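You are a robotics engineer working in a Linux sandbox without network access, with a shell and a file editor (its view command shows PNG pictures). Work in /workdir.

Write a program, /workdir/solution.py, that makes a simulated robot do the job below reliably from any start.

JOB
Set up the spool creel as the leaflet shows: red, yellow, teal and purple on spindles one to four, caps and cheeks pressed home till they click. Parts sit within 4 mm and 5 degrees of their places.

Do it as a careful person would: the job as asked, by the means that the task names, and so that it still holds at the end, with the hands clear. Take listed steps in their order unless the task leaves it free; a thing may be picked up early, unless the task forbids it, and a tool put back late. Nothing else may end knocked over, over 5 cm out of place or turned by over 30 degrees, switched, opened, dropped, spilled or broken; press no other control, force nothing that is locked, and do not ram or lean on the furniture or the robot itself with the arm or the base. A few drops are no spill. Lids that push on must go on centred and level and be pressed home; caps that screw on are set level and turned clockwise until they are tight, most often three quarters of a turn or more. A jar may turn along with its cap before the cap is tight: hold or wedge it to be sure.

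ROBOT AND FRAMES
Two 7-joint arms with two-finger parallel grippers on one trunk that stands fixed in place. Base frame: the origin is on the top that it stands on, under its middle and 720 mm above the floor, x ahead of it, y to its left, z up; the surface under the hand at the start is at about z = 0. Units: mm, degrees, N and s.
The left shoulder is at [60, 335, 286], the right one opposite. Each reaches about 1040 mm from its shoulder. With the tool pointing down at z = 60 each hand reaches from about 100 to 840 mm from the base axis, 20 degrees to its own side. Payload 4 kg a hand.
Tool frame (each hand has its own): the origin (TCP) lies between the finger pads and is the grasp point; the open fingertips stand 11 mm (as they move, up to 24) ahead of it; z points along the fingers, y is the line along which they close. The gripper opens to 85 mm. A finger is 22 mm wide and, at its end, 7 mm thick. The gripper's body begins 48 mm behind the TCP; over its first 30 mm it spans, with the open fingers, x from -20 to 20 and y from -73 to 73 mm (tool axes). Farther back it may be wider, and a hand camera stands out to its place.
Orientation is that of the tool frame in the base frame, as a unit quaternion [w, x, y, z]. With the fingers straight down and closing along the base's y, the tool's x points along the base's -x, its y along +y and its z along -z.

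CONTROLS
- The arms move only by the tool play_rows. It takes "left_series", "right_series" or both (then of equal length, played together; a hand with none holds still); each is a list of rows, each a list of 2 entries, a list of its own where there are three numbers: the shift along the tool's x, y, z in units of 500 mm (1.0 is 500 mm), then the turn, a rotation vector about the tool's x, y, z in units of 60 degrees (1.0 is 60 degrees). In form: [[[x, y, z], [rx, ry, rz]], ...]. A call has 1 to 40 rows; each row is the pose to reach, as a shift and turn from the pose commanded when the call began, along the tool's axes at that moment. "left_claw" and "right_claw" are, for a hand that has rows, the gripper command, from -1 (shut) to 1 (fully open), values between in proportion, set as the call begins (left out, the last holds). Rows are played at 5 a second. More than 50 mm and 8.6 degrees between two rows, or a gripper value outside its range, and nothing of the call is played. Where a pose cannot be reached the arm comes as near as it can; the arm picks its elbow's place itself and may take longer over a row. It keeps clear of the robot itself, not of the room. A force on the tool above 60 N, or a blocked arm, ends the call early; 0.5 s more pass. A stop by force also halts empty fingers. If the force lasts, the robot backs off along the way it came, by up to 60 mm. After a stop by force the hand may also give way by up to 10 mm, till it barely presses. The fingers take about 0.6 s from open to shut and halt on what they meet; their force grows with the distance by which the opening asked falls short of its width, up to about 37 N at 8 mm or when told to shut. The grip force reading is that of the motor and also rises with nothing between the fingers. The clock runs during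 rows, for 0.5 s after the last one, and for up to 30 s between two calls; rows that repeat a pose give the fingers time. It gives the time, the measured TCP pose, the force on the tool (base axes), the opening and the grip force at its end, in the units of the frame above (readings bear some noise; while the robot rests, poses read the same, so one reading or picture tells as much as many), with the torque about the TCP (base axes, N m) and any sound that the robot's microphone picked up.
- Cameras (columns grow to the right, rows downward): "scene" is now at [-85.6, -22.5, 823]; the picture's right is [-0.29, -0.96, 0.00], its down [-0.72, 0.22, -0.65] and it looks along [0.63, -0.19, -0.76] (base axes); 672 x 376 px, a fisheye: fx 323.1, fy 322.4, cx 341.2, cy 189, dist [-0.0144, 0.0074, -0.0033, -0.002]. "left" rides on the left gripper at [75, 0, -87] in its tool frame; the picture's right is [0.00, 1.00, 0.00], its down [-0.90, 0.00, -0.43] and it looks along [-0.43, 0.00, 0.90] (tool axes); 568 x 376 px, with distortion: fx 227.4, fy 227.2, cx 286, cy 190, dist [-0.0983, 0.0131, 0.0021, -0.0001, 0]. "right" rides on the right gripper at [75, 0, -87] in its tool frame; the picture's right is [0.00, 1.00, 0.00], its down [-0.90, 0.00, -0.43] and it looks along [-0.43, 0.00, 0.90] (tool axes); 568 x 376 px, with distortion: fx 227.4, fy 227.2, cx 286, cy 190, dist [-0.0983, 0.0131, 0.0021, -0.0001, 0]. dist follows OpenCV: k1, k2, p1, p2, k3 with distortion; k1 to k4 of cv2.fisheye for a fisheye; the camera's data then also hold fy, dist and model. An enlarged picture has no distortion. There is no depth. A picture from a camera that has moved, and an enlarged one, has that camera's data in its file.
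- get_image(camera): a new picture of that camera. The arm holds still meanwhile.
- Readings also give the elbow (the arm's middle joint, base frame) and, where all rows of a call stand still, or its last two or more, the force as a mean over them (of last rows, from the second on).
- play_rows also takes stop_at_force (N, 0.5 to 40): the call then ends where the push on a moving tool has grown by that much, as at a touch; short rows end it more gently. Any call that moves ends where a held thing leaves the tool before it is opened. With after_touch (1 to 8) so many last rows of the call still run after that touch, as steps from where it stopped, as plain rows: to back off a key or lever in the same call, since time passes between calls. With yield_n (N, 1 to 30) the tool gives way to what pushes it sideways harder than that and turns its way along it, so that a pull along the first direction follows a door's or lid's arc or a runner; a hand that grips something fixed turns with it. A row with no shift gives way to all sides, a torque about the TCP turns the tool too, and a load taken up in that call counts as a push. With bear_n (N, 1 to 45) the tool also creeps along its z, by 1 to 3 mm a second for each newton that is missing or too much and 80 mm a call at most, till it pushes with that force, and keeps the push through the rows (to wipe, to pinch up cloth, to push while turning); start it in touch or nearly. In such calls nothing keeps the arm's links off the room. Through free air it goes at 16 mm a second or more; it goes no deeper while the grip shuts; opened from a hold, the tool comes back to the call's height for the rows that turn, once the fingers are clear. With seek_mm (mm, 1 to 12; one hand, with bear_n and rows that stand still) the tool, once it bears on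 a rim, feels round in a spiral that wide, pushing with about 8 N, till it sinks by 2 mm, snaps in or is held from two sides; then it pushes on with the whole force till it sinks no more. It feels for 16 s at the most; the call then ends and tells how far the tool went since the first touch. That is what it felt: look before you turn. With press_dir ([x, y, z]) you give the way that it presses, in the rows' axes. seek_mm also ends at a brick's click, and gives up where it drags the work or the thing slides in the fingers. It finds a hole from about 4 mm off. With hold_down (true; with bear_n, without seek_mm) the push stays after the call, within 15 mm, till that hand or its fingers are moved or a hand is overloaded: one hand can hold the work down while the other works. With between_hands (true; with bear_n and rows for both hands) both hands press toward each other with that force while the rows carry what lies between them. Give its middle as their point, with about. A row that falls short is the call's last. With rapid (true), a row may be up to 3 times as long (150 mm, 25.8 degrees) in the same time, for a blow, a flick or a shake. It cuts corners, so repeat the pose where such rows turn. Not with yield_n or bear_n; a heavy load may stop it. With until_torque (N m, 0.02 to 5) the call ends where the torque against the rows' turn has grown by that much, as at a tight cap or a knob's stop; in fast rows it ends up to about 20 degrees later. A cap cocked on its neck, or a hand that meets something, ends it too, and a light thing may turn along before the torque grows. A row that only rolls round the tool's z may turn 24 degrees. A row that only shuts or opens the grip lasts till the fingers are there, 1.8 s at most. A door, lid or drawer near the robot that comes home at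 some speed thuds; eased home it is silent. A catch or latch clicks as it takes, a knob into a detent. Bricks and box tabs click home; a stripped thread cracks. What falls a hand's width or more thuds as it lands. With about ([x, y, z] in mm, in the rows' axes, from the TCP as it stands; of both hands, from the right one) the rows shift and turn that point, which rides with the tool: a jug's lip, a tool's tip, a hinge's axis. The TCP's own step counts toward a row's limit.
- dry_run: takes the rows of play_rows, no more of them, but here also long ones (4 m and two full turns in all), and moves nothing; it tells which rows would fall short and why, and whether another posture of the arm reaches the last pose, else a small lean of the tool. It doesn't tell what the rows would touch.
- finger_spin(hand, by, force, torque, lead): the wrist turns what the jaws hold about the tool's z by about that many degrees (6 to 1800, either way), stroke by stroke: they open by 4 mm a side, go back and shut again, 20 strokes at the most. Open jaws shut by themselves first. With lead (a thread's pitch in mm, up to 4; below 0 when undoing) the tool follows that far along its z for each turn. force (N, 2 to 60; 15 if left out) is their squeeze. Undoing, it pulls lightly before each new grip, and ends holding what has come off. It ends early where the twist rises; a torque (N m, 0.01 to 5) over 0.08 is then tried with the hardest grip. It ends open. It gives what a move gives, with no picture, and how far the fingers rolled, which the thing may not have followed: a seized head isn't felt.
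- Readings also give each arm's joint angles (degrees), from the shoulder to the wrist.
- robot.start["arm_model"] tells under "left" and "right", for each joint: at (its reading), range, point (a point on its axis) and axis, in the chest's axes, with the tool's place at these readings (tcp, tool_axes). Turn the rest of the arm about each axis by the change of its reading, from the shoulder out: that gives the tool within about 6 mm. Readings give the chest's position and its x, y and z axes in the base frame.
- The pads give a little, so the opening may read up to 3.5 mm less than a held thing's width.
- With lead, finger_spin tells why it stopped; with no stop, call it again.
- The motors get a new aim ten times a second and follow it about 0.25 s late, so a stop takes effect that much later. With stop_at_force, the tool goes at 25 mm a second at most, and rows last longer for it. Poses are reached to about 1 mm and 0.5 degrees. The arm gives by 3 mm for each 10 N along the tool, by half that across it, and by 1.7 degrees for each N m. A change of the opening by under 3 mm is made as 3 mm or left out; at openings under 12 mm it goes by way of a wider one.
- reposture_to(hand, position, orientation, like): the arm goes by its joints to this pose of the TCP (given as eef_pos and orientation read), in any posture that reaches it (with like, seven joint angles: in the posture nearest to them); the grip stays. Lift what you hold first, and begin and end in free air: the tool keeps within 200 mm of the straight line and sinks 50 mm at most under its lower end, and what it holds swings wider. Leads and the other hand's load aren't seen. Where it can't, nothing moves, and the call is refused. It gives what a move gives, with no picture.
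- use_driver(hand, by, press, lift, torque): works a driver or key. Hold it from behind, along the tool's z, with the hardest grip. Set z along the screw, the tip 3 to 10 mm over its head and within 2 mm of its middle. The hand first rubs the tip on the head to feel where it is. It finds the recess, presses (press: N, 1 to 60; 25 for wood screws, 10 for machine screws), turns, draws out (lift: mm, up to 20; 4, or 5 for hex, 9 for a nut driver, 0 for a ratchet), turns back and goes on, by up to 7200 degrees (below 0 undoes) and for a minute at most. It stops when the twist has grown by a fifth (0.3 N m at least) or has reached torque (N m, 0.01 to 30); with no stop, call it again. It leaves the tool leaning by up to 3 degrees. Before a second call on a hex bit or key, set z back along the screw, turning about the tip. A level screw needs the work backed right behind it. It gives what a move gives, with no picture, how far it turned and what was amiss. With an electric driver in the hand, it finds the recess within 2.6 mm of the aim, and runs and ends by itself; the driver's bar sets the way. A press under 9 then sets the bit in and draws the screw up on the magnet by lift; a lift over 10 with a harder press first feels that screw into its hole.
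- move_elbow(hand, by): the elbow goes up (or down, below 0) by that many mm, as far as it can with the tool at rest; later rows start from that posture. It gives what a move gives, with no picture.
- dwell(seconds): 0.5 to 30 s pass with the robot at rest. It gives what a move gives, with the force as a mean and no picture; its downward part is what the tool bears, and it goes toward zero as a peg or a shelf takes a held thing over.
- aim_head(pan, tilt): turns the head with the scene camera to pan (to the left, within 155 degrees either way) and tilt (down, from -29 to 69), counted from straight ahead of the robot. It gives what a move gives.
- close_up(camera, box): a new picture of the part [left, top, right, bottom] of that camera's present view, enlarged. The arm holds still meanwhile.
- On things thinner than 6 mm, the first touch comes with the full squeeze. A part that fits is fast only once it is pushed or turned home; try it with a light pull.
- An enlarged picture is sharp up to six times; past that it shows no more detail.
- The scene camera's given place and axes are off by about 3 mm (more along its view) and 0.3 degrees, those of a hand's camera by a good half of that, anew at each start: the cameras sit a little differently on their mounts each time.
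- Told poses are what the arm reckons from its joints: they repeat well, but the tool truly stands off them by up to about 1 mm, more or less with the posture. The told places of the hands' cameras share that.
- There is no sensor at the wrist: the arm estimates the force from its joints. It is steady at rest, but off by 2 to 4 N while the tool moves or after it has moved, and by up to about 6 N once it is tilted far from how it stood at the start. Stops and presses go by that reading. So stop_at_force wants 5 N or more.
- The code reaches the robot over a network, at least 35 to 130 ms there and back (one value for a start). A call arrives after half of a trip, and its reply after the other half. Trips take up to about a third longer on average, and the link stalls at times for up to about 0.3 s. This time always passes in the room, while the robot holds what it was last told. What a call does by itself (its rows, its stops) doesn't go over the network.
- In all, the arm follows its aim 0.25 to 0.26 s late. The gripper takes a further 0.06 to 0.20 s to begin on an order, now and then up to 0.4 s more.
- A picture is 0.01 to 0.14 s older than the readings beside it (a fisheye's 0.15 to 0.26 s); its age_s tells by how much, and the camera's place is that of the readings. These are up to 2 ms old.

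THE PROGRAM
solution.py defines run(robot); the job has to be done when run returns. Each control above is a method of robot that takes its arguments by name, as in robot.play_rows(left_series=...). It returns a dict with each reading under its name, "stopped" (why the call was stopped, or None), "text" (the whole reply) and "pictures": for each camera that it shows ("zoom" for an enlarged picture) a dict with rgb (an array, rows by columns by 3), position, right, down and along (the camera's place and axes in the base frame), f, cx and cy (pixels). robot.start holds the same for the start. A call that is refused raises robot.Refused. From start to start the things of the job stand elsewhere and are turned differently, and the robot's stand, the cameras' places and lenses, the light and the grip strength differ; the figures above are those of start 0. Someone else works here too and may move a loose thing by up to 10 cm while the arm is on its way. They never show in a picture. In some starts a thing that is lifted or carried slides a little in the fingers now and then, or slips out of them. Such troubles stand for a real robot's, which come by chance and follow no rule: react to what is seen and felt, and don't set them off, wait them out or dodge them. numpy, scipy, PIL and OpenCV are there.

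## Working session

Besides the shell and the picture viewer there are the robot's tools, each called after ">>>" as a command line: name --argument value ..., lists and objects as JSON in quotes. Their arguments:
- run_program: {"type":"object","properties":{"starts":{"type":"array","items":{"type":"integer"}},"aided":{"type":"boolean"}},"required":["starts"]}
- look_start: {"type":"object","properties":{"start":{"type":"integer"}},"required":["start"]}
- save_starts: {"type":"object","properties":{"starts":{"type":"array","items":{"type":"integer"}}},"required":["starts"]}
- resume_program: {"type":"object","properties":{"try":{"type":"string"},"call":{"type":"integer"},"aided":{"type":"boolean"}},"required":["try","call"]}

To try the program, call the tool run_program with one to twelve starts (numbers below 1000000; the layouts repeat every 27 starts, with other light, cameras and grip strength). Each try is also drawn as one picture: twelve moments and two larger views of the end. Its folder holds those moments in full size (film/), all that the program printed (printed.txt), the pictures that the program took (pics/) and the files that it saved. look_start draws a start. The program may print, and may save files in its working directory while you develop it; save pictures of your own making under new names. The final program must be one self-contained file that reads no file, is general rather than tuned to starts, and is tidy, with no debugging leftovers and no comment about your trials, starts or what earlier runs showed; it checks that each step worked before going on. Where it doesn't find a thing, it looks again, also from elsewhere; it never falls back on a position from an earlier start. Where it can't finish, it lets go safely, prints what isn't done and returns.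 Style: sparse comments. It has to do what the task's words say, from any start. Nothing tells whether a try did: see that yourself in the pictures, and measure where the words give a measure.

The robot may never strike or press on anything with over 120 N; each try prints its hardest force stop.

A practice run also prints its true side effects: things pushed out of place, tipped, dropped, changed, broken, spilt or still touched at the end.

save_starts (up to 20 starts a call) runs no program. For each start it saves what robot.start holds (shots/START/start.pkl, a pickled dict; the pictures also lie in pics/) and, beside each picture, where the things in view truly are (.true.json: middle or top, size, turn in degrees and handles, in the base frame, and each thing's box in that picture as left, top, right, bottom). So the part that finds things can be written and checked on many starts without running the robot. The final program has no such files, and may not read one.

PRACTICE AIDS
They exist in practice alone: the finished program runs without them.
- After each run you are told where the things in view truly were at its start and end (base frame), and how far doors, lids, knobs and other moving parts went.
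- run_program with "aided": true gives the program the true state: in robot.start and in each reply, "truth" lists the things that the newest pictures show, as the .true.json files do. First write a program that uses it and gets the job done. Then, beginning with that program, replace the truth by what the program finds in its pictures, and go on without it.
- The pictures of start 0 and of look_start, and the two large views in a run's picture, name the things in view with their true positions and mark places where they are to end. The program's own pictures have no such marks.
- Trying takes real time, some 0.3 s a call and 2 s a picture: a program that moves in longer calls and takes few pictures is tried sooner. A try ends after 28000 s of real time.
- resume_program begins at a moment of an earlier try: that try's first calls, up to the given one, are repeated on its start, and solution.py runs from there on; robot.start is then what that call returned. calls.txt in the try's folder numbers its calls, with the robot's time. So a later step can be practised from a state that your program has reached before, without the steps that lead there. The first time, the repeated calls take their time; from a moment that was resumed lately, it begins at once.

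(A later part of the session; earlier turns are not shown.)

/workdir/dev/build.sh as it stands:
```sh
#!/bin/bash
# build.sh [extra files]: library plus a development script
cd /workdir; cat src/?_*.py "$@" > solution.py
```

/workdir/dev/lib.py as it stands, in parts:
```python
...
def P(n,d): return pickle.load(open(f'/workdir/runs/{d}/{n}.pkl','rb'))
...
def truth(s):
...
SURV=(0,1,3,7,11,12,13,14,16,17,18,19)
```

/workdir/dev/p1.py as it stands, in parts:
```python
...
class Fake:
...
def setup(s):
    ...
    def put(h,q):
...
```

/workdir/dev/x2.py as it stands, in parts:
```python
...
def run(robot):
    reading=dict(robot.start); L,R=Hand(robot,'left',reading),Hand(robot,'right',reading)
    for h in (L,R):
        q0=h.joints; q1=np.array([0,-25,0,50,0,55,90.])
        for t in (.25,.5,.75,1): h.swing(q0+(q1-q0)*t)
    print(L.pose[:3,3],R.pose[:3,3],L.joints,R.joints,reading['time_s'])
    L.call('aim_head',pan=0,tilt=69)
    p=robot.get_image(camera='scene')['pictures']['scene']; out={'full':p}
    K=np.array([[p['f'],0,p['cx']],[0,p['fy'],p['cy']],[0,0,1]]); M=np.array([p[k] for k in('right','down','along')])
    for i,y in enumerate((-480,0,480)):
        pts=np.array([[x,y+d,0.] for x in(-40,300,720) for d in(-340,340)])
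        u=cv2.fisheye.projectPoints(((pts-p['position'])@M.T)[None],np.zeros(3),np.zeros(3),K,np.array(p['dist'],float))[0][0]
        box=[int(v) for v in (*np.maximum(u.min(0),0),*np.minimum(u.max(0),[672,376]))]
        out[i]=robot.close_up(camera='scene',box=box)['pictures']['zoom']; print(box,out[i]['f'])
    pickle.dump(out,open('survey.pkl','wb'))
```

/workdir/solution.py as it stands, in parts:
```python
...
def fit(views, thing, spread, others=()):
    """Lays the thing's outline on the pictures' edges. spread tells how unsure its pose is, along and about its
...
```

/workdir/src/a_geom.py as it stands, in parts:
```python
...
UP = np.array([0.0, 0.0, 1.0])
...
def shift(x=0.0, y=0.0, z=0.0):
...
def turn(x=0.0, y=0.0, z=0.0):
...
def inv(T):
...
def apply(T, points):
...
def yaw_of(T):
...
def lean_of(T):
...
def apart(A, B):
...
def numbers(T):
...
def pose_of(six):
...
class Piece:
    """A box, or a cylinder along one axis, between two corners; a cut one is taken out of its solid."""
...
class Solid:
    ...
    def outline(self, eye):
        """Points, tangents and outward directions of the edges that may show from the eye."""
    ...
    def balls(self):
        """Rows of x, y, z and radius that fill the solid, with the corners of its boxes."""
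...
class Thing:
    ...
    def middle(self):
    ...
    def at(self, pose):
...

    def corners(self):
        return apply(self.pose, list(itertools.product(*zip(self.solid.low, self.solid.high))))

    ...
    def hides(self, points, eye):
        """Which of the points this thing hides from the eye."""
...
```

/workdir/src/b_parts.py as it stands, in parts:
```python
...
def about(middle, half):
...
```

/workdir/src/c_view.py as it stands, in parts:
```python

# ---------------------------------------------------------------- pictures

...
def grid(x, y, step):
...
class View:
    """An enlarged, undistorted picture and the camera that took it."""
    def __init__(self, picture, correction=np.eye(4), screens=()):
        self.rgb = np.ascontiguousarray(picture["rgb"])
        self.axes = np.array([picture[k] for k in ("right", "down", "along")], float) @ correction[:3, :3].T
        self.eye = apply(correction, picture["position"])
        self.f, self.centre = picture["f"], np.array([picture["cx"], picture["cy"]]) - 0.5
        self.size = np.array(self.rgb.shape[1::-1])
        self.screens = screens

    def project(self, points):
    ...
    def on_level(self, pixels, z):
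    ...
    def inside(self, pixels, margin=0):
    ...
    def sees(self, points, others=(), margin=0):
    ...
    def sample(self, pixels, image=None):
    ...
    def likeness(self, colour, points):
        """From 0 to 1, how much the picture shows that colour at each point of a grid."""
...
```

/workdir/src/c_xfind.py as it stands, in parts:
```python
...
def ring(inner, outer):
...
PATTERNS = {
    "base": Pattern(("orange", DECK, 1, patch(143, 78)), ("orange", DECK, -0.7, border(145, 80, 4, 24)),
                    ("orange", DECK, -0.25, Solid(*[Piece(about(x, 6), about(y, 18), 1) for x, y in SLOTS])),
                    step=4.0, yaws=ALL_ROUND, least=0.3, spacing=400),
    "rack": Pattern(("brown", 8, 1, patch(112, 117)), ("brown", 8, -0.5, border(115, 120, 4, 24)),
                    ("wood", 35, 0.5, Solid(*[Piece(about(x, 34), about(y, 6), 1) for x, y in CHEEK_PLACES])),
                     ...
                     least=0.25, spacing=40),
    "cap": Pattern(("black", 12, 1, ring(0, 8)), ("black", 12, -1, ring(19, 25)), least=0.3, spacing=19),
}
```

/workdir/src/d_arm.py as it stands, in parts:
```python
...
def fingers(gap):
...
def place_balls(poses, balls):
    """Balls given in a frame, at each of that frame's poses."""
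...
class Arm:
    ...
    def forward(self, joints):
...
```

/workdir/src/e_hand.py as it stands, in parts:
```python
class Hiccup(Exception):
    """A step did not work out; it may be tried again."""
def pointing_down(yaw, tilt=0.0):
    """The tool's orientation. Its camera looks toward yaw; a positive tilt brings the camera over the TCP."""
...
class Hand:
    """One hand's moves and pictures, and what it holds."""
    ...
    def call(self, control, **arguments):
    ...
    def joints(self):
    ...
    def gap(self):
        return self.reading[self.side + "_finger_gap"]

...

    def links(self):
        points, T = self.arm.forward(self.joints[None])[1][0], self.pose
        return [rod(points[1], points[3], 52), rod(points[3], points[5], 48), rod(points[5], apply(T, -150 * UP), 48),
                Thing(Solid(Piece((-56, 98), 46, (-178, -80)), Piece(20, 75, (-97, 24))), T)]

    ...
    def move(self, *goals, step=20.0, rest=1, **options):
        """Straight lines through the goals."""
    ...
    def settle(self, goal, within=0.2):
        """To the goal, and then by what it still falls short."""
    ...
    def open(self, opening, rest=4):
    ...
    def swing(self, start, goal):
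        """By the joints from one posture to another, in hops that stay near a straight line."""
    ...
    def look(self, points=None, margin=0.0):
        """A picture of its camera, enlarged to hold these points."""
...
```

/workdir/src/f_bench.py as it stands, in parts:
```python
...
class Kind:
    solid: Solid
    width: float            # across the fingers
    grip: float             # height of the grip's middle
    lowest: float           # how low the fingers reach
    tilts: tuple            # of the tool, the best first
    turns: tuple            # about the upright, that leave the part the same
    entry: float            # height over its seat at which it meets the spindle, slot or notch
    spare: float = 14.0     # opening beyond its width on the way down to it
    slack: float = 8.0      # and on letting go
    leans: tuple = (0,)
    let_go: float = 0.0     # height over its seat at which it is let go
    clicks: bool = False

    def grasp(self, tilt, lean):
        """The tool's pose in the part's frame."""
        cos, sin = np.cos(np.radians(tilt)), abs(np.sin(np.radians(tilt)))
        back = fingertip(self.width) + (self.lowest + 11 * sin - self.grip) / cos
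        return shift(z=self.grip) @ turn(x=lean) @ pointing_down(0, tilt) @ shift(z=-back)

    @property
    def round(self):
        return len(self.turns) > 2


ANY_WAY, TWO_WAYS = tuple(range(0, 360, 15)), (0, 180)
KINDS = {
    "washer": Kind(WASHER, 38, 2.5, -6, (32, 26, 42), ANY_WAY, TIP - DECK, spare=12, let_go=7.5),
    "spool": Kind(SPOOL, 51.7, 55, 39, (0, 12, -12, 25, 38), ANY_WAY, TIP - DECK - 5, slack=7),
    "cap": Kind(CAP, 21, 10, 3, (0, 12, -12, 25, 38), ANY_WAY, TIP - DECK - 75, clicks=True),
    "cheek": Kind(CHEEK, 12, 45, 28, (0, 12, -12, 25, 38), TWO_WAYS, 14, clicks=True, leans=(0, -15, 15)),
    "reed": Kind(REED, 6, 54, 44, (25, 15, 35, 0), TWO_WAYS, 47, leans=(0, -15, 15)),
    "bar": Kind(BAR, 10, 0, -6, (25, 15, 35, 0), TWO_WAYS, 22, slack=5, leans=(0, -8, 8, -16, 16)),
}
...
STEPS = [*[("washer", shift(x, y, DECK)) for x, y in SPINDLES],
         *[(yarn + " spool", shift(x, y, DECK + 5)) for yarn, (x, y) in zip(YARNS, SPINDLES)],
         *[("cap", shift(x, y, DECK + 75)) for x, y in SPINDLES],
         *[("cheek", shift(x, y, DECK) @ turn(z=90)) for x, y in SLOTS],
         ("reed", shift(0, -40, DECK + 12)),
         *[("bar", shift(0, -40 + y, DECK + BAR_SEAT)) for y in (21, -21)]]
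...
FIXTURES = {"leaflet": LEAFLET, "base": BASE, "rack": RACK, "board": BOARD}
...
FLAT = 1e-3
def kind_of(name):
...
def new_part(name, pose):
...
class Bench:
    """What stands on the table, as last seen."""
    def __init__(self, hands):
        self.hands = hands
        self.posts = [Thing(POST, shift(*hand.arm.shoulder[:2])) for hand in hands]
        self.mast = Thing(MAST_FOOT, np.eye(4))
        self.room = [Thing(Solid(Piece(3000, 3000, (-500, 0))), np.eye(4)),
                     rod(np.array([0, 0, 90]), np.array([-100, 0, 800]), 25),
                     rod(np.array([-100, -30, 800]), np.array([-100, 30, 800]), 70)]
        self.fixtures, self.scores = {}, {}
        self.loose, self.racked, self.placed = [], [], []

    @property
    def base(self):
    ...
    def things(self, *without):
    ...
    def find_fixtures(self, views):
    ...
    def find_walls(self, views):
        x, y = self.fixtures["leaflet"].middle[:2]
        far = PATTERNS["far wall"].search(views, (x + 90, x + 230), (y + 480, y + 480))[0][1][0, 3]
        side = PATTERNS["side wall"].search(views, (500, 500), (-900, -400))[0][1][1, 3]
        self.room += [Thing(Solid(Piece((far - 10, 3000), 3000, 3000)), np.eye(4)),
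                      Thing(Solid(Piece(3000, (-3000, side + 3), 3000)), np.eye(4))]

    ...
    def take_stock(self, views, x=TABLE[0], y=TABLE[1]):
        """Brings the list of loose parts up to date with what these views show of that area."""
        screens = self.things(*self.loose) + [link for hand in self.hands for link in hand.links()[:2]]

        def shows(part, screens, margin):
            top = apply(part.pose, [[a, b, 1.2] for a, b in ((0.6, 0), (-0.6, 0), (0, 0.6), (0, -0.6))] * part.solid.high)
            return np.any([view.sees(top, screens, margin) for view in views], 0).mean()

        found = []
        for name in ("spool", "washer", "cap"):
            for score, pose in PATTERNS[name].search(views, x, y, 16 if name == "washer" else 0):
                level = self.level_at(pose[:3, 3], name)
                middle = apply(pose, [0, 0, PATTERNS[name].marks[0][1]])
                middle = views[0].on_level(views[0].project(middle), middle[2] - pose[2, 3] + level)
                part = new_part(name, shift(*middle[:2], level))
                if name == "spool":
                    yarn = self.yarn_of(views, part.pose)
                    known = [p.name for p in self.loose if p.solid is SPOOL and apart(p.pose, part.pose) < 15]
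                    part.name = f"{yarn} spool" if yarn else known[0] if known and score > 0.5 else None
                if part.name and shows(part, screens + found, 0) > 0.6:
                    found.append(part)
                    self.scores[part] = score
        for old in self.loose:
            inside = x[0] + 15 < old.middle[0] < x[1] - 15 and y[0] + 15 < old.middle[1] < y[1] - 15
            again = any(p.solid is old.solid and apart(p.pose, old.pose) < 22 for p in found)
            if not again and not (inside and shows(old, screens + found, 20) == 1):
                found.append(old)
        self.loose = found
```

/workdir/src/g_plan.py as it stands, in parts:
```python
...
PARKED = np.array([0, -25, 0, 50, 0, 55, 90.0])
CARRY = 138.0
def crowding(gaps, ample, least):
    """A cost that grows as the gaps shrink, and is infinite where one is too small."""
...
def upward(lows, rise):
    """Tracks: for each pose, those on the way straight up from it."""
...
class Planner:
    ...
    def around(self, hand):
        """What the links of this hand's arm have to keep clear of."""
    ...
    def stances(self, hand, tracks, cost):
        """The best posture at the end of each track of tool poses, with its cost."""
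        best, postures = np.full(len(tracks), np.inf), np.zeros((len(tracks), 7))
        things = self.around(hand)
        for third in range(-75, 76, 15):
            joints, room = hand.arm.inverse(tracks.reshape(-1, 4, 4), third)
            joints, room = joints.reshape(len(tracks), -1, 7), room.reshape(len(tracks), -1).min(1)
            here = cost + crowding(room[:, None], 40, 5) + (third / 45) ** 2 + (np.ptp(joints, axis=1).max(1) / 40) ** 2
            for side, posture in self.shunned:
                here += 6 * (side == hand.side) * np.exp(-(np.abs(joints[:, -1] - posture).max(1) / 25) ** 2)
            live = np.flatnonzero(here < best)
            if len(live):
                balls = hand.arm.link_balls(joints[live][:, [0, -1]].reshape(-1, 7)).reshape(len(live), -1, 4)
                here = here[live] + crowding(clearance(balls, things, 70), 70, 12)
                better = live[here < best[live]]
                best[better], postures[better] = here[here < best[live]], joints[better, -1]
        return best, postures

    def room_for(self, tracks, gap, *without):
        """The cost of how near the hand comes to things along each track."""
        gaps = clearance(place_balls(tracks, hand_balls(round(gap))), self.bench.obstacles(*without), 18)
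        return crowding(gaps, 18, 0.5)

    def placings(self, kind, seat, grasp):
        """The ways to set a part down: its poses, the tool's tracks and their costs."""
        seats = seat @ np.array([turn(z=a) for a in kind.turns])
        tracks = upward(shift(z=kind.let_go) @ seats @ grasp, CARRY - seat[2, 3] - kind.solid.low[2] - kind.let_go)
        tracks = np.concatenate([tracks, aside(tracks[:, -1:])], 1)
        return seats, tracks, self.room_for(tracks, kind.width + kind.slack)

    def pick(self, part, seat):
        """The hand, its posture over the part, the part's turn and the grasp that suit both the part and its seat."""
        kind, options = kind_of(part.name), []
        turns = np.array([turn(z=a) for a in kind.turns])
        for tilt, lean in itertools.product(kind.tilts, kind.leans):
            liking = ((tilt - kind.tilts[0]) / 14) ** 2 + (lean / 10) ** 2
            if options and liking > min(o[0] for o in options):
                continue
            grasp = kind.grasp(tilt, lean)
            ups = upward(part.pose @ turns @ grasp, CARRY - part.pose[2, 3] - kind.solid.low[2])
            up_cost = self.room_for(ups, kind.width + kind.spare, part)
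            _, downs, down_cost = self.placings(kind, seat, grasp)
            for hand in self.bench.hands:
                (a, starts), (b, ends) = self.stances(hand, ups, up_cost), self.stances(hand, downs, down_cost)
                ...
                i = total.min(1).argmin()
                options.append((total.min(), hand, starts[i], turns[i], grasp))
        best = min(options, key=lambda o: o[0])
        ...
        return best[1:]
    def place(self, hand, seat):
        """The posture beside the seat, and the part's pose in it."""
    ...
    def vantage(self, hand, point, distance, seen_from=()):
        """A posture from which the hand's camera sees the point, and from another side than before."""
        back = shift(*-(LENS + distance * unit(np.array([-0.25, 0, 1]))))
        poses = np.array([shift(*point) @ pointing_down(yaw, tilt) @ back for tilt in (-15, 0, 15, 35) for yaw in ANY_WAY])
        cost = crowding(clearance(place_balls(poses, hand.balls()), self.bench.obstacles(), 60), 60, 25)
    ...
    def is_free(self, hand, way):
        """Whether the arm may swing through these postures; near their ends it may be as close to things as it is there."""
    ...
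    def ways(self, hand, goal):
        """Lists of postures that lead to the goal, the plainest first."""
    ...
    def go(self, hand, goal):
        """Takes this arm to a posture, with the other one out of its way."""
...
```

```bash
cd /workdir/dev; cat > p2.py <<'EOF'
from p1 import *
for s in SURV:
    hands,b,_=setup(s); tr=truth(s); d=P('survey',f'009_start{s}'); vs=[View(d[k]) for k in range(3)]
    o=[]
    for p in b.loose:
        if p.name!='cap': continue
        T,sh=fit(vs,p,[5,5,.3,FLAT,FLAT,FLAT],b.things(*b.loose))
        q=p.at(T); v=[v for v in vs if v.inside(v.project(q.middle),15)] or vs
        v=v[0]
        G=grid((-30,30),(-30,30),3.)+q.middle; pts=v.on_level(v.project(G),-1.).reshape(-1,3)
        hid=q.hides(pts,v.eye); bl=v.likeness('black',pts[None])[0]; L=v.sample(v.project(pts[None]),v.tone)[0][:,2]
        near=(np.linalg.norm(G.reshape(-1,3)-q.middle,axis=1)<24)&~hid
        e=min([np.linalg.norm(q.middle-t['centre']) for t in tr if 'cap' in t['name']]+[999])
        o.append('%.2f/%.2f/%.2f/%.2f'%(b.scores[p],sh,bl[hid].mean(),np.percentile(L[near],25)-np.median(L[hid]))+('(%d)'%e if e<20 else '@%d,%d'%tuple(p.middle[:2])))
    print(s,*o)
EOF
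python p2.py
```

```text
0 0.83/0.94/0.72/0.80(1) 0.77/0.94/0.77/0.81(1) 0.75/0.91/0.68/0.76(0) 0.66/0.93/0.77/0.45(2) 0.63/0.49/0.65/-0.16@233,-637 0.52/0.62/0.61/-0.27@253,-639 0.49/0.49/0.67/-0.18@351,-653 0.49/0.61/0.69/0.84@427,-667 0.49/0.70/0.64/-0.19@307,-645 0.46/0.55/0.54/-0.15@283,-645 0.45/0.56/0.64/-0.24@379,-657 0.39/0.72/0.74/0.17@409,-659 0.39/0.55/0.59/-0.10@331,-651 0.37/0.43/0.32/0.03@22,286
1 0.77/0.97/0.67/0.70(8) 0.76/0.94/0.67/0.68(6) 0.72/0.93/0.73/0.64(10) 0.72/0.94/0.78/0.64(10) 0.49/0.86/0.80/-0.01@249,-650 0.49/0.87/0.79/0.12@473,-638 0.45/1.00/0.73/-0.32@271,-648 0.45/0.94/0.78/-0.15@343,-644 0.44/1.00/0.74/-0.11@291,-648 0.43/0.75/0.77/-0.24@387,-642 0.43/1.00/0.79/-0.19@317,-646 0.41/0.75/0.85/-0.17@453,-638
3 0.78/0.93/0.67/0.65(2) 0.78/0.93/0.69/0.69(1) 0.77/0.96/0.60/0.84(3) 0.65/0.91/0.70/0.53(1) 0.58/0.70/0.46/-0.28@255,-388 0.58/0.72/0.78/0.23@441,-341 0.57/0.62/0.80/-0.29@219,-394 0.53/0.82/0.44/-0.13@275,-384 0.52/0.93/0.47/-0.21@297,-378 0.46/1.00/0.13/-0.12@250,111 0.46/0.00/0.38/0.00@248,209
7 0.84/0.96/0.74/0.73(5) 0.82/0.95/0.74/0.77(5) 0.63/0.96/0.36/0.98(4) 0.54/0.53/0.38/-0.24@496,160 0.53/0.83/0.74/0.10@441,-485 0.49/0.50/0.64/-0.22@259,-540 0.48/0.56/0.67/-0.19@279,-534 0.47/0.67/0.69/-0.22@353,-511 0.46/0.69/0.70/-0.18@331,-517 0.45/0.60/0.45/-0.45@386,172 0.45/0.59/0.73/-0.33@421,-491 0.44/0.64/0.70/-0.25@373,-505 0.43/0.60/0.69/-0.13@303,-526 0.42/0.69/0.69/-0.27@393,-499
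11 0.84/0.95/0.71/0.71(6) 0.83/0.96/0.65/0.69(4) 0.77/0.94/0.72/0.79(8) 0.75/0.95/0.75/0.62(3) 0.51/0.44/0.44/-0.29@236,-218
12 0.84/0.97/0.71/0.86(2) 0.80/0.98/0.67/1.11(2) 0.80/0.98/0.60/0.95(2) 0.70/0.87/0.64/0.85@459,-295 0.60/0.93/0.73/0.33(2) 0.51/0.38/0.42/0.05@20,285
13 0.84/0.50/0.55/0.49(17) 0.78/0.94/0.73/0.76(5) 0.78/0.94/0.75/0.70(4) 0.70/0.94/0.69/0.58(3) 0.60/0.54/0.86/0.11@465,-478 0.47/0.62/0.70/-0.14@377,-520 0.45/0.62/0.67/-0.11@431,-496
14 0.86/0.98/0.61/1.11@233,698 0.78/0.66/0.52/0.78@145,350 0.61/0.72/0.46/-0.29@400,-306 0.58/0.59/0.81/0.01@462,-278 0.56/0.79/0.41/-0.27@372,-318 0.55/0.54/0.43/-0.23@420,-298 0.44/0.50/0.43/-0.21@438,-290
16 0.79/0.98/0.80/0.79(6) 0.79/0.96/0.80/0.82(5) 0.77/0.98/0.80/0.76(4) 0.56/0.50/0.83/-0.01@446,-485 0.52/0.64/0.69/-0.17@268,-545 0.48/0.60/0.70/-0.17@344,-519 0.46/0.61/0.70/-0.20@316,-529 0.45/0.56/0.70/-0.22@380,-507 0.44/0.65/0.68/-0.19@288,-539 0.44/0.53/0.45/0.29@91,286 0.43/0.63/0.74/-0.21@408,-497
17 0.83/0.95/0.70/0.95(5) 0.80/0.96/0.73/1.04(6) 0.74/0.96/0.68/0.86(4) 0.59/0.45/0.75/0.17@440,-421 0.58/0.89/0.76/0.60(4) 0.58/0.60/0.39/-0.27@334,-427 0.58/1.00/0.38/-0.17@256,-431 0.56/0.57/0.41/-0.27@354,-427 0.55/0.81/0.37/-0.21@290,-429 0.54/0.53/0.51/-0.26@380,-425 0.51/0.85/0.37/-0.18@310,-429 0.49/0.32/0.47/-0.16@400,-425 0.46/0.57/0.74/-0.26@420,-421
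18 0.83/0.96/0.65/1.02(1) 0.81/0.96/0.72/1.02(2) 0.80/0.96/0.72/0.98(2) 0.78/0.97/0.73/1.01(2) 0.67/0.35/0.62/0.86@381,-228 0.66/0.55/0.47/0.24@30,284 0.52/0.44/0.59/0.16@194,25 0.52/0.40/0.43/-0.43@484,350 0.51/0.55/0.40/-0.79@504,358 0.45/0.54/0.42/-0.15@84,280 0.44/0.44/0.64/-0.08@272,18 0.44/0.54/0.49/0.22@324,16
19 0.80/0.95/0.71/0.88(7) 0.80/0.94/0.74/0.88(7) 0.73/0.97/0.73/0.66(3) 0.60/0.52/0.73/0.78@484,-399 0.57/0.57/0.55/-0.34@368,-405 0.55/0.50/0.40/-0.27@406,-403 0.53/0.78/0.47/-0.25@344,-402 0.51/0.94/0.42/-0.19@324,-404 0.46/1.00/0.39/-0.29@275,-406 0.42/0.35/0.54/-0.21@426,-403
```

```bash
cd /workdir; python - <<'EOF'
p='src/a_geom.py'; s=open(p).read()
s=s.replace('''    def corners(self):''','''    def boxed(self, margin):
        return Thing(Solid(Piece(*zip(self.solid.low - margin, self.solid.high + margin))), self.pose)

    def corners(self):''')
open(p,'w').write(s)

p='src/f_bench.py'; s=open(p).read()
s=s.replace('''    turns: tuple            # about the upright, that leave the part the same
''','''    turns: np.ndarray       # that leave the part the same
''').replace("    leans: tuple = (0,)\n","").replace("def grasp(self, tilt, lean)","def grasp(self, tilt)").replace(" @ turn(x=lean) @"," @")
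s=s.replace('''
    @property
    def round(self):
        return len(self.turns) > 2
''','')
s=s.replace('''ANY_WAY, TWO_WAYS = tuple(range(0, 360, 15)), (0, 180)
''','''ANY_WAY = np.array([turn(z=yaw) for yaw in range(0, 360, 15)])
TWO_WAYS = ANY_WAY[::12]
ROLLED = np.concatenate([TWO_WAYS @ turn(x=roll) for roll in (0, -6, 6, -12, 12, -20, 20)])
''').replace(", leans=(0, -15, 15)","").replace("TWO_WAYS, 22, slack=5, leans=(0, -8, 8, -16, 16)","ROLLED, 22, slack=5")
s=s.replace('''        self.fixtures, self.scores = {}, {}
''','''        self.fixtures, self.scores = {}, {}
        self.spots = grid((0, 680), (-760, 760), 40.0).reshape(-1, 3)
        self.unseen = np.ones(len(self.spots), bool)
''')
s=s.replace('''        self.room += [''','''        self.spots = self.spots[(self.spots[:, 0] < far - 40) & (self.spots[:, 1] > side + 40)]
        self.unseen = np.ones(len(self.spots), bool)
        self.room += [''')
s=s.replace('''        screens = self.things(*self.loose) + [link for hand in self.hands for link in hand.links()[:2]]
''','''        screens = self.things(*self.loose, *self.racked) + [part.boxed(10) for part in self.racked]
        screens += [link for hand in self.hands for link in hand.links()[:2]]
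''')
s=s.replace('''                if part.name and shows(part, screens + found, 0) > 0.6:
                    found.append(part)
                    self.scores[part] = score
''','''                if part.name and shows(part, screens + found, 0) > 0.6:
                    part.pose, share = fit(views, part, (6, 6, 0.3, FLAT, FLAT, FLAT), screens + found)
                    if share > 0.62:
                        found.append(part)
                        self.scores[part] = score * share
''')
s=s.replace('''        self.loose = found
''','''        self.loose = found
        within = np.all((self.spots[:, :2] > (x[0], y[0])) & (self.spots[:, :2] < (x[1], y[1])), axis=1)
        self.unseen &= ~(within & np.any([view.sees(self.spots + 10 * UP, screens + found, 10) for view in views], 0))
''')
open(p,'w').write(s)

p='src/c_xfind.py'; s=open(p).read()
s=s.replace('("black", 12, 1, ring(0, 8)), ("black", 12, -1, ring(19, 25)), least=0.3','("black", 10, 1, ring(0, 8)), ("black", 10, -1, ring(19, 25)), least=0.33')
open(p,'w').write(s)

p='src/g_plan.py'; s=open(p).read()
s=s.replace('''        return crowding(gaps, 18, 0.5)''','''        return crowding(gaps, 18, 0.5) + (tracks[:, 0, 2, 1] / 0.2) ** 2''')
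s=s.replace("seat @ np.array([turn(z=a) for a in kind.turns])","seat @ kind.turns")
s=s.replace('''        turns = np.array([turn(z=a) for a in kind.turns])
        for tilt, lean in itertools.product(kind.tilts, kind.leans):
            liking = ((tilt - kind.tilts[0]) / 14) ** 2 + (lean / 10) ** 2
''','''        for tilt in kind.tilts:
            liking = ((tilt - kind.tilts[0]) / 14) ** 2
''').replace("kind.grasp(tilt, lean)","kind.grasp(tilt)").replace("part.pose @ turns @ grasp","part.pose @ kind.turns @ grasp").replace("starts[i], turns[i], grasp","starts[i], kind.turns[i], grasp")
s=s.replace("poses = np.array([shift(*point) @ pointing_down(yaw, tilt) @ back for tilt in (-15, 0, 15, 35) for yaw in ANY_WAY])","poses = np.concatenate([shift(*point) @ ANY_WAY @ pointing_down(0, tilt) @ back for tilt in (-15, 0, 15, 35)])")
open(p,'w').write(s)
EOF
cat > src/h_job.py <<'EOF'


# ---------------------------------------------------------------- the job

class Changed(Hiccup):
    """Things are not where the plan took them to be."""


class Job:
    def __init__(self, robot):
        reading = dict(robot.start)
        self.robot, self.hands = robot, [Hand(robot, side, reading) for side in ("left", "right")]
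        self.bench = Bench(self.hands)
        self.planner = Planner(self.bench)

    # ------------------------------------------------------------ looking

    def overview(self):
        """Three enlarged pictures of the head's camera that cover the table."""
        eye = self.robot.get_image(camera="scene")["pictures"]["scene"]
        K = np.array([[eye["f"], 0, eye["cx"]], [0, eye["fy"], eye["cy"]], [0, 0, 1]])
        axes, views = np.array([eye[k] for k in ("right", "down", "along")]), []
        for y in (-480, 0, 480):
            points = (grid((-40, 720), (y - 380, y + 380), 380.0).reshape(1, -1, 3) - eye["position"]) @ axes.T
            pixels = cv2.fisheye.projectPoints(points, np.zeros(3), np.zeros(3), K, np.array(eye["dist"], float))[0][0]
            box = np.clip([pixels.min(0), pixels.max(0)], 0, eye["rgb"].shape[1::-1]).astype(int).ravel().tolist()
            views.append(View(self.robot.close_up(camera="scene", box=box)["pictures"]["zoom"]))
        return views

    def survey(self):
        for hand in self.hands:
            hand.swing(hand.joints, PARKED)
        self.hands[0].call("aim_head", pan=0, tilt=69)
        views = self.overview()
        self.bench.find_fixtures(views)
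        self.bench.find_walls(views)
        self.bench.take_stock(views)
        self.search(lambda: len(self.bench.fixtures) == len(FIXTURES))

    def look_at(self, point, distance, hands=None, seen_from=()):
        """Brings the camera of the better placed hand over the point."""
        (cost, posture), hand = min(((self.planner.vantage(h, point, distance, seen_from), h) for h in hands or self.hands),
                                    key=lambda option: option[0][0])
        if not np.isfinite(cost):
            raise Hiccup("no camera gets a view of that place")
        self.planner.go(hand, posture)
        return hand

    def search(self, found, near=None):
        """Looks over what hasn't been seen of the table, until found() holds."""
        bench = self.bench
        while not found() and bench.unseen.any():
            spots = bench.spots[bench.unseen]
            crowd = np.linalg.norm(spots[:, None] - spots, axis=2) < 150
            worth = np.minimum(crowd.sum(1), 20) / (200 + np.linalg.norm(spots - (bench.base.middle if near is None else near), axis=1))
            point = spots[crowd[worth.argmax()]].mean(0)
            bench.unseen[np.flatnonzero(bench.unseen)[crowd[worth.argmax()]]] = False
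            try:
                hand = self.look_at(point, 400)
            except Hiccup:
                continue
            bench.find_fixtures([hand.look()])
            self.scan(hand, point, 200)

    def scan(self, hand, point, reach):
        x, y = about(point[0], reach), about(point[1], reach)
        self.bench.take_stock([hand.look(grid(x, y, reach).reshape(-1, 3))], x, y)

    def screens(self, hand, *without):
        return self.bench.things(*without) + ([hand.load] if hand.held else [])

    def find_again(self, hand, name, spread):
        """Fits a fixture to a picture, starting from where it was and from where its colours are."""
        thing = self.bench.fixtures[name]
        view = hand.look(thing.corners(), 40)
        others = self.screens(hand, thing)
        pose, share = fit([view], thing, spread, others)
        if share < 0.8:
            view = hand.look()
            for _, guess in PATTERNS[name].search([view], about(thing.middle[0], 130), about(thing.middle[1], 130)):
                other = fit([view], thing.at(guess), (8, 8, 1, 0.2, 0.2, 3), others)
                if other[1] > share + 0.1:
                    pose, share = other
        if share < 0.45:
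            raise Hiccup(f"the {name} doesn't show clearly")
        return fit([view], thing.at(pose), (1, 1, 2, 0.4, 0.4, 0.4), others)[0]

    def calibrate(self, hand):
        """Finds how the camera sits on its mount, from views of the base from four sides."""
        base, tools, seen = self.bench.base, [], []
        for _ in range(4):
            self.look_at(base.middle, 290, [hand], tools)
            tools.append(hand.pose)
            seen.append(self.find_again(hand, "base", (6, 6, 2, 0.3, 0.3, 2)))
            base.pose = shift(*seen[-1][:2, 3]) @ turn(z=yaw_of(seen[-1]))

        def misfit(x):
            X, B = pose_of(x[:6]), shift(*x[6:9]) @ turn(z=x[9]) @ shift(z=50)
            errors = [numbers(inv(B) @ W @ X @ inv(W) @ S @ shift(z=50)) / np.repeat([0.5, 0.1], 3) for W, S in zip(tools, seen)]
            return np.r_[np.ravel(errors), x[:6] / np.repeat([2, 0.25], 3), x[8] / 0.7]

        best = least_squares(misfit, np.r_[np.zeros(6), base.pose[:3, 3], yaw_of(base.pose)])
        if np.abs(best.fun).max() > 4:
            raise Changed("the views of the base disagree")
        hand.correction, hand.calibrated = pose_of(best.x[:6]), True
        base.pose = shift(*best.x[6:9]) @ turn(z=best.x[9])

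    def study_rack(self):
        rack = self.bench.fixtures["rack"]
        hand = self.look_at(rack.middle, 330)
        before, rack.pose = rack.pose, self.find_again(hand, "rack", (7, 7, 1, 0.2, 0.2, 3))
        for part in self.bench.racked:
            part.pose = rack.pose @ inv(before) @ part.pose
        rack.name = "studied rack"

    # ------------------------------------------------------------ fetching

    def candidates(self, name):
        return [part for part in self.bench.racked + self.bench.loose if part.name == name]

    def next_part(self, name):
        """The part of that name that is surest and lies most freely."""
        bench = self.bench
        if not kind_of(name).turns is ANY_WAY and bench.fixtures["rack"].name == "rack":
            self.study_rack()
        self.search(lambda: self.candidates(name))
        if not self.candidates(name):
            bench.unseen[:] = True
            raise Hiccup(f"no {name} is to be seen")
        return max(self.candidates(name), key=lambda part: round(bench.scores.get(part, 1), 1))

    def sight(self, hand, part):
        """Looks at the part from above and returns it as it now stands."""
        if part in self.bench.racked:
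            return part
        self.scan(hand, part.middle, 130)
        there = [p for p in self.candidates(part.name) if apart(p.pose, part.pose) < 22]
        if not there:
            raise Changed(f"the {part.name} is not where it was")
        return there[0]

    def fetch(self, part, seat):
        kind = kind_of(part.name)
        hand, posture, spin, grasp = self.planner.pick(part, seat)
        if not hand.calibrated:
            self.calibrate(hand)
        self.planner.go(hand, posture)
        self.tried = hand.side, posture
        hand.open(kind.width + kind.spare, rest=1)
        rise = CARRY - part.pose[2, 3] - kind.solid.low[2]
        part, views = self.sight(hand, part), []
        spread = (3, 3, 1, FLAT, FLAT, FLAT) if kind.turns is ANY_WAY else (2, 1.5, 1, 1.5, 0.5, 1)
        for height in (kind.solid.high[2] - kind.lowest + 12, 0):
            views.append(hand.look(part.corners(), 10))
            part.pose, share = fit(views, part, spread, self.screens(hand, part))
            if share < 0.5:
                raise Hiccup(f"the {part.name} doesn't show clearly")
            tool = part.pose @ spin @ grasp
            if not np.isfinite(self.planner.room_for(upward(tool[None], rise), kind.width + kind.spare, part)[0]):
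                raise Changed(f"there is no room for the fingers at the {part.name}")
            if height:
                hand.move(shift(z=hand.pose[2, 3] - tool[2, 3]) @ tool, shift(z=height) @ tool, rest=2)
        hand.move(shift(z=hand.pose[2, 3] - tool[2, 3]) @ tool, tool, stop_at_force=9)
        if apart(hand.pose, tool) > 2.5:
            raise Hiccup(f"the fingers met something on the way to the {part.name}")
        hand.open(kind.width - 10, rest=2)
        if abs(hand.gap - kind.width + 1) > 4:
            raise Hiccup(f"the fingers did not shut on the {part.name}")
        held = inv(hand.pose) @ part.pose @ spin
        held[1, 3] = 0
        hand.held = part.at(held)
        for parts in (self.bench.loose, self.bench.racked):
            parts[:] = [p for p in parts if p is not part]
        for height, guard in ((25, {"stop_at_force": 20}), (rise, {})):
            reply = hand.move(shift(z=height) @ tool, **guard)
            if reply["stopped"]:
                raise Hiccup(reply["stopped"])
        return hand

    # ------------------------------------------------------------ setting down

    def check_load(self, hand):
        """Measures how the part sits in the fingers."""
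        load, kind = hand.load, kind_of(hand.held.name)
        view = hand.look(load.corners(), 8)
        twist = FLAT if kind.turns is ANY_WAY else 0.4
        pose, share = fit([view], load, (2.5, 0.4, 2.5, 0.4, 3, twist))
        if share < 0.5:
            raise Hiccup(f"the {load.name} doesn't show in the fingers")
        hand.held = load.at(inv(hand.pose) @ pose)

    def aim(self, hand, seat):
        """Brings the load beside its seat and measures both. Returns the pose that the load has to reach."""
        base = self.bench.base
        for _ in range(4):
            posture, goal = self.planner.place(hand, base.pose @ seat)
            planned, goal = goal @ inv(hand.held.pose), inv(base.pose) @ goal
            self.planner.go(hand, posture)
            self.tried = hand.side, posture
            self.check_load(hand)
            pose = self.find_again(hand, "base", (4, 4, 1, 0.2, 0.2, 1))
            base.pose = shift(*pose[:3, 3]) @ turn(z=yaw_of(pose))
            if np.all(np.abs(numbers(inv(planned) @ base.pose @ goal @ inv(hand.held.pose))) < 8):
                break
        kind = kind_of(hand.held.name)
        if kind.entry == KINDS["reed"].entry or kind.turns is ROLLED:
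            return base.pose @ goal
        mouth = apply(base.pose @ seat, [(x, y, kind.entry - d) for x in (-22, 22) for y in (-22, 22) for d in (0, 20)])
        local = fit([hand.look(mouth)], base, (0.5, 0.5, 0.2, FLAT, FLAT, FLAT), self.screens(hand, base))[0]
        return local @ goal

    def insert(self, hand, goal):
        kind = kind_of(hand.held.name)

        def tool(height):
            return shift(z=height) @ goal @ inv(hand.held.pose)

        def height():
            return hand.load.pose[2, 3] - goal[2, 3]

        down = (-UP @ tool(0)[:3, :3]).tolist()
        hand.move(tool(height()), tool(kind.entry + 8))
        hand.settle(tool(kind.entry + 5))
        hand.move(tool(kind.let_go or -3), stop_at_force=8)
        if height() > kind.entry - 5:
            hand.move(hand.pose, rest=5, bear_n=10, seek_mm=4, press_dir=down)
            if height() > kind.entry - 5:
                raise Hiccup(f"the {hand.held.name} doesn't find its way in")
        if kind.clicks:
            for force in (20, 35, 45):
                if hand.move(hand.pose, rest=6, bear_n=force, press_dir=down).get("sound"):
                    break

    def let_go(self, hand):
        kind = kind_of(hand.held.name)
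        hand.open(kind.width + kind.slack, rest=3)
        hand.held = None
        self.rise(hand)

    def rise(self, hand):
        low = place_balls(hand.pose, hand.balls())
        by = CARRY - (low[:, 2] - low[:, 3]).min()
        if by > 2:
            hand.move(shift(z=by) @ hand.pose)

    def step(self, name, seat):
        hand = self.fetch(self.next_part(name), self.bench.base.pose @ seat)
        goal = self.aim(hand, seat)
        self.insert(hand, goal)
        self.let_go(hand)
        self.bench.placed.append(new_part(name, seat))


def run(robot):
    job = Job(robot)
    job.survey()
    for name, seat in STEPS:
        for _ in range(3):
            try:
                job.step(name, seat)
                break
            except Changed:
                pass
EOF
cat > dev/log.py <<'EOF'


# ---- development logging
import pickle, time, os, traceback, sys
np.set_printoptions(precision=2, suppress=True, linewidth=220)
_LOG = open('log.txt', 'w'); _T = {'t': 0, 'n': 0, 'fit': 0, 'truth': []}
os.makedirs('fits', exist_ok=True)
def log(*a): print('%6.1f #%d' % (_T['t'], _T['n']), *a, file=_LOG, flush=True)
class Spy:
    def __init__(s, r): s.r = r; s.start = r.start; s.Refused = r.Refused
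    def __getattr__(s, name):
        f = getattr(s.r, name)
        def g(**k):
            try: r = f(**k)
            except s.r.Refused as e:
                log('REFUSED', name, e); raise
            _T['n'] += 1; _T['t'] = r.get('time_s', _T['t'])
            if r.get('truth'): _T['truth'] = r['truth']
            if name in ('play_rows', 'reposture_to'):
                side = k.get('hand') or ('left' if 'left_series' in k else 'right')
                opts = {a: (np.round(b, 2).tolist()) for a, b in k.items() if a not in ('hand', 'position', 'orientation', 'like') and 'series' not in a}
                extra = {a: b for a, b in r.items() if b and not a.startswith(('left_', 'right_', 'chest', 'head')) and a not in ('text', 'time_s', 'pictures', 'truth')}
                lines = [l for l in r['text'].split('\n') if not l.startswith(('left_', 'right_', 'chest', 'head', 'time_s', 'truth'))]
                log('  ', name[:4], side[0], sys._getframe(2).f_back.f_code.co_name, len(k.get(side + '_series', ())), opts, np.array(r[side + '_eef_pos']), 'q', np.round(r[side + '_joint angles']).astype(int), 'F', np.round(r[side + '_ft_force'], 1), 'gap', r[side + '_finger_gap'], r[side + '_grasp_force'], extra or '', ' | '.join(lines)[:400])
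            return r
        return g
_fit = fit
def _overlay(view, thing, others):
    im = (255 * (view.rgb[..., ::-1] / 255.) ** .7).astype('u1').copy()
    Pp, tn, out = thing.solid.outline(apply(inv(thing.pose), view.eye))
    seen = view.sees(apply(thing.pose, Pp + .35 * out), [thing, *others])
    for u in view.project(apply(thing.pose, Pp[seen])): cv2.circle(im, (int(round(u[0] * 16)), int(round(u[1] * 16))), 12, (255, 255, 0), -1, cv2.LINE_AA, 4)
    return im
def _spec(t):
    for n, v in list(globals().items()):
        if v is t.solid: return n, t.pose, t.name
    return [(p.middle, p.half, p.axis, p.cut, p.drawn) for p in t.solid.pieces], t.pose, t.name
def fit(views, thing, spread, others=()):
    pose, share = _fit(views, thing, spread, others)
    who = sys._getframe(1).f_code.co_name
    if who != 'take_stock':
        _T['fit'] += 1; k = _T['fit']
        tr = _T['truth']; tr = tr.get('things', tr) if isinstance(tr, dict) else tr
        mid = thing.at(pose).middle; c = [t for t in tr if all(w in t['name'] for w in thing.name.split())]
        e = min([mid - t['centre'] for t in c], key=np.linalg.norm) if c else ''
        log('  fit', k, who, thing.name, 'share %.2f' % share, 'moved', numbers(inv(thing.pose) @ pose), 'at', pose[:3, 3], '%.1f' % yaw_of(pose), 'err', e)
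        cv2.imwrite('fits/%03d.jpg' % k, _overlay(views[-1], thing.at(pose), others), [1, 88])
        pickle.dump(dict(views=[dict(rgb=cv2.imencode('.jpg', v.rgb, [1, 97])[1], axes=v.axes, eye=v.eye, f=v.f, centre=v.centre, size=v.size, screens=[_spec(t) for t in v.screens]) for v in views], thing=_spec(thing), spread=spread, others=[_spec(t) for t in others]), open('fits/%03d.pkl' % k, 'wb'))
    return pose, share
def _wrap(cls, name, after=None):
    f = getattr(cls, name)
    def g(self, *a, **k):
        t0 = time.process_time()
        if not after: log(name.upper(), *[x if isinstance(x, str) else getattr(x, 'name', getattr(x, 'side', '')) for x in a])
        try: r = f(self, *a, **k)
        except Hiccup as e:
            if not hasattr(e, 'told'): log('!!', name, type(e).__name__, e); e.told = 1
            raise
        if after: log(name, '%.1fs' % (time.process_time() - t0), after(self, r, *a))
        return r
    setattr(cls, name, g)
for _n in ('step', 'calibrate', 'insert', 'study_rack', 'recover', 'verify', 'inspect', 'press'):
    if hasattr(Job, _n): _wrap(Job, _n)
_wrap(Bench, 'take_stock', lambda b, r, *a: ' '.join('%s%.2f@%d,%d,%d' % (p.name[:3], b.scores.get(p, 0), *p.pose[:3, 3]) for p in b.loose))
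_wrap(Planner, 'pick', lambda p, r, *a: (r[0].side, r[1].round().tolist(), 'spin', round(yaw_of(r[2])), 'tilt', round(180 - lean_of(r[3]))))
_wrap(Job, 'calibrate', lambda j, r, h: numbers(h.correction))
_run = run
def run(robot):
    try: _run(Spy(robot))
    except Exception:
        log(traceback.format_exc()); print(traceback.format_exc()[-600:])
    print('sim %.0f s, %d calls, cpu %.0f' % (_T['t'], _T['n'], time.process_time()))
EOF
dev/build.sh dev/log.py; cd dev; cat > p3.py <<'EOF'
from p1 import *
for s in map(int,sys.argv[1:]):
    hands,b,reading=setup(s); pl=Planner(b); print('start',s,[p.name[:3] for p in b.loose])
    for name,seat in STEPS:
        c=[p for p in b.loose+b.racked if p.name==name]
        if not c: print('   none',name); b.placed.append(new_part(name,seat)); continue
        part=c[0]; t0=time.time()
        try:
            h,q,spin,g=pl.pick(part,b.base.pose@seat); t1=time.time()
            for o in hands:
                if o is not h: o.put(PARKED)
            n1=next((i for i,w in enumerate(pl.ways(h,q)) if pl.is_free(h,w)),None); h.put(q)
            h.held=part.at(inv(g)); reading[h.side+'_finger_gap']=kind_of(name).width
            for l in(b.loose,b.racked): l[:]=[p for p in l if p is not part]
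            q2,goal=pl.place(h,b.base.pose@seat)
            n2=next((i for i,w in enumerate(pl.ways(h,q2)) if pl.is_free(h,w)),None); h.put(q2); h.held=None
            print('  %-8s'%name[:8],h.side[0],'tilt %3d'%(np.degrees(np.arcsin(g[0,2]))),q.round().astype(int),q2.round().astype(int),'lean %d'%np.degrees(np.arcsin(h.pose[2,1])),'ways',n1,n2,'%.1f %.1f'%(t1-t0,time.time()-t1))
        except Hiccup as e: print('   ',e)
        b.placed.append(new_part(name,seat))
EOF
python p3.py 0 18
```

```text
start 0 ['tea', 'red', 'yel', 'pur', 'was', 'was', 'was', 'was', 'cap', 'cap', 'cap', 'cap']
  washer   r tilt -31 [  79   38  -15   93   52   54 -108] [  78   34   15  101   20   65 -134] lean 0 ways 0 0 0.2 0.0
  washer   l tilt -42 [-19  37 -30 108  -9  72 144] [  85   42    0   91   52   58 -120] lean 0 ways 0 4 0.2 0.1
  washer   l tilt -42 [-11  45 -30  91  -1  85 147] [  70   52  -30   74   68   78 -121] lean 0 ways 4 2 0.2 0.1
  washer   r tilt -31 [ 42  61   0  43 -30  88 112] [-36  37 -30 100  -7  69 133] lean 0 ways 0 9 0.2 0.1
  red spoo r tilt  12 [ 78  30 -15  89  11  74   9] [ 41  23   0 100  10  65  46] lean 0 ways 0 0 0.2 0.0
  yellow s r tilt  12 [59 31  0 86  6 73 29] [ 30  19   0 107   7  65  28] lean 0 ways 0 0 0.2 0.0
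  teal spo l tilt   0 [88 25 15 96 -7 60 49] [61 42  0 65  0 73 27] lean 0 ways 0 0 0.2 0.0
  purple s r tilt  12 [66 39  0 72 12 74 66] [ -3  14 -15 114  15  61  42] lean 0 ways 0 0 0.2 0.0
  cap      l tilt  12 [  3  26  15 103  -8  64   0] [ 53  39   0  78  -8  72 -37] lean 0 ways 0 0 0.3 0.0
  cap      l tilt   0 [ 29  37   0  80   0  62 -59] [ 61  39   0  78   0  64 -33] lean 0 ways 0 2 0.4 0.0
  cap      r tilt -12 [69 53  0 49 -8 68 38] [  5  21   0 111 -13  55 125] lean 0 ways 0 1 0.3 0.0
  cap      r tilt -12 [ 53  27 -30 105   7  61 140] [ -6  21   0 110 -11  56 135] lean 0 ways 0 1 0.3 0.0
  cheek    r tilt  12 [-20   2   0 127   3  63  10] [ 55  11  15 116 -12  63 -32] lean 0 ways 0 0 0.1 0.0
  cheek    r tilt  12 [-16  16   0 110   2  66   7] [  5   1   0 128  -1  63  -3] lean 0 ways 0 0 0.1 0.0
  reed     r tilt -24 [ -19   30   30   96    1   78 -141] [  82   20   30  111    6   71 -143] lean 0 ways 0 1 0.1 0.0
    no grasp suits the bar
    no grasp suits the bar
start 18 ['tea', 'pur', 'yel', 'cap', 'cap', 'cap', 'cap']
   none washer
   none washer
   none washer
   none washer
   none red spool
  yellow s r tilt -24 [72 54  0 46 -9 57 21] [ 56  38  15  79 -38  62  91] lean 0 ways 0 1 0.2 0.0
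  teal spo l tilt  12 [-14  29   0  90  -9  70 -42] [ 41  12   0 117   5  63  18] lean 0 ways 0 6 0.2 0.1
  purple s r tilt  12 [ 68  38 -45  85  37  60 134] [59 33  0 83 11 70 55] lean 0 ways 4 1 0.2 0.0
  cap      l tilt  12 [-49  30   0  94   7  65  30] [ 10  12   0 125  -9  53 -32] lean 0 ways 0 0 0.3 0.0
  cap      l tilt  12 [-35  28   0  98   1  66   4] [ 24  14   0 122  -9  54 -31] lean 0 ways 0 3 0.3 0.0
  cap      l tilt   0 [-29  43   0  69   0  68  29] [ 28  11   0 125   0  44  94] lean 0 ways 12 25 0.3 0.2
  cap      l tilt  12 [-18  26   0 102   1  64   3] [ 43  22   0 109 -12  56 -49] lean 0 ways 3 3 0.3 0.1
  cheek    r tilt  12 [ 83  17  30 111 -21  63 -46] [ 71  48   0  53 -12  83 -71] lean 0 ways 3 0 0.1 0.0
  cheek    r tilt  12 [ 45  22   0 100 -10  66 -45] [ 63  23   0  98 -12  64 -60] lean 0 ways 0 0 0.1 0.0
  reed     l tilt -24 [  77   36  -15   82   37   66 -102] [  83   20   30  110    6   72 -144] lean 0 ways 0 1 0.1 0.0
    no grasp suits the bar
    no grasp suits the bar
```

```bash
cd /workdir; python - <<'EOF'
p='src/g_plan.py'; s=open(p).read()
s=s.replace('''        things = self.around(hand)
''','''        things = self.around(hand) + [link for h in self.bench.hands if h is not hand for link in h.links(PARKED)]
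''')
open(p,'w').write(s)
p='src/e_hand.py'; s=open(p).read()
s=s.replace('''    def links(self):
        points, T = self.arm.forward(self.joints[None])[1][0], self.pose
''','''    def links(self, joints=None):
        T, points, _ = (a[0] for a in self.arm.forward((self.joints if joints is None else joints)[None]))
''')
open(p,'w').write(s)
EOF
dev/build.sh dev/log.py
```

```text
(no output)
```

>>> run_program --starts '[0]' --aided true

```text
start 0: the program ran to its end; ended at 276 s after 136 calls; force stops 0; side effects: none; picture: runs/010_start0/film.png
truly, at the start (base frame, mm): creel base middle [319.0, -182.0, 58.0], turned -89.0 degrees; felt brake washer middle [244.0, 212.0, 19.0], turned -90.0 degrees; red yarn spool middle [95.0, 89.0, 35.0], turned -173.0 degrees; felt brake washer middle [298.0, 212.0, 19.0], turned -90.0 degrees; yellow yarn spool middle [314.0, 29.0, 35.0], turned -17.0 degrees; felt brake washer middle [352.0, 212.0, 19.0], turned -90.0 degrees; teal yarn spool middle [153.0, -105.0, 35.0], turned 117.0 degrees; felt brake washer middle [406.0, 212.0, 19.0], turned -90.0 degrees; purple yarn spool middle [337.0, 132.0, 35.0], turned 86.0 degrees; tension bar middle [289.0, -488.0, 21.0], turned -99.0 degrees; tension bar middle [281.0, -542.0, 21.0], turned -99.0 degrees; reed middle [273.0, -598.0, 47.0], turned -9.0 degrees; stop cap middle [421.0, 367.0, 10.0], turned -92.0 degrees; stop cap middle [123.0, 26.0, 10.0], turned 32.0 degrees; stop cap middle [526.0, 73.0, 10.0], turned 118.0 degrees; stop cap middle [269.0, 339.0, 10.0], turned -72.0 degrees
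truly, at the end (base frame, mm): creel base middle [319.0, -182.0, 58.0], turned -89.0 degrees; felt brake washer middle [364.0, -76.0, 28.0], turned -166.0 degrees; red yarn spool middle [189.0, 90.0, 35.0], turned -172.0 degrees; felt brake washer middle [367.0, -216.0, 28.0], turned 46.0 degrees; yellow yarn spool middle [314.0, 29.0, 35.0], turned -17.0 degrees; felt brake washer middle [366.0, -145.0, 28.0], turned 74.0 degrees; teal yarn spool middle [153.0, -105.0, 35.0], turned 117.0 degrees; felt brake washer middle [368.0, -285.0, 28.0], turned -135.0 degrees; purple yarn spool middle [337.0, 132.0, 35.0], turned 86.0 degrees; reed middle [273.0, -598.0, 47.0], turned -9.0 degrees; stop cap middle [421.0, 367.0, 10.0], turned -92.0 degrees; stop cap middle [123.0, 26.0, 10.0], turned 32.0 degrees; stop cap middle [526.0, 73.0, 10.0], turned 118.0 degrees; stop cap middle [269.0, 339.0, 10.0], turned -72.0 degrees; slotted cheek middle [235.0, -410.0, 43.0], turned -99.0 degrees; slotted cheek middle [344.0, -426.0, 43.0], turned -99.0 degrees
Traceback (most recent call last):
  File "solution.py", line 1340, in run
    try: _run(Spy(robot))
         ~~~~^^^^^^^^^^^^
  File "solution.py", line 1268, in run
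    job.step(name, seat)
    ~~~~~~~~^^^^^^^^^^^^
  File "solution.py", line 1326, in g
    try: r = f(self, *a, **k)
             ~^^^^^^^^^^^^^^^
  File "solution.py", line 1255, in step
    hand = self.fetch(self.next_part(name), self.bench.base.pose @ seat)
  File "solution.py", line 1165, in fetch
    raise Hiccup(f"the {part.name} doesn't show clearly")
<run_path>.Hiccup: the red spool doesn't show clearly

sim 276 s, 136 calls, cpu 18
```

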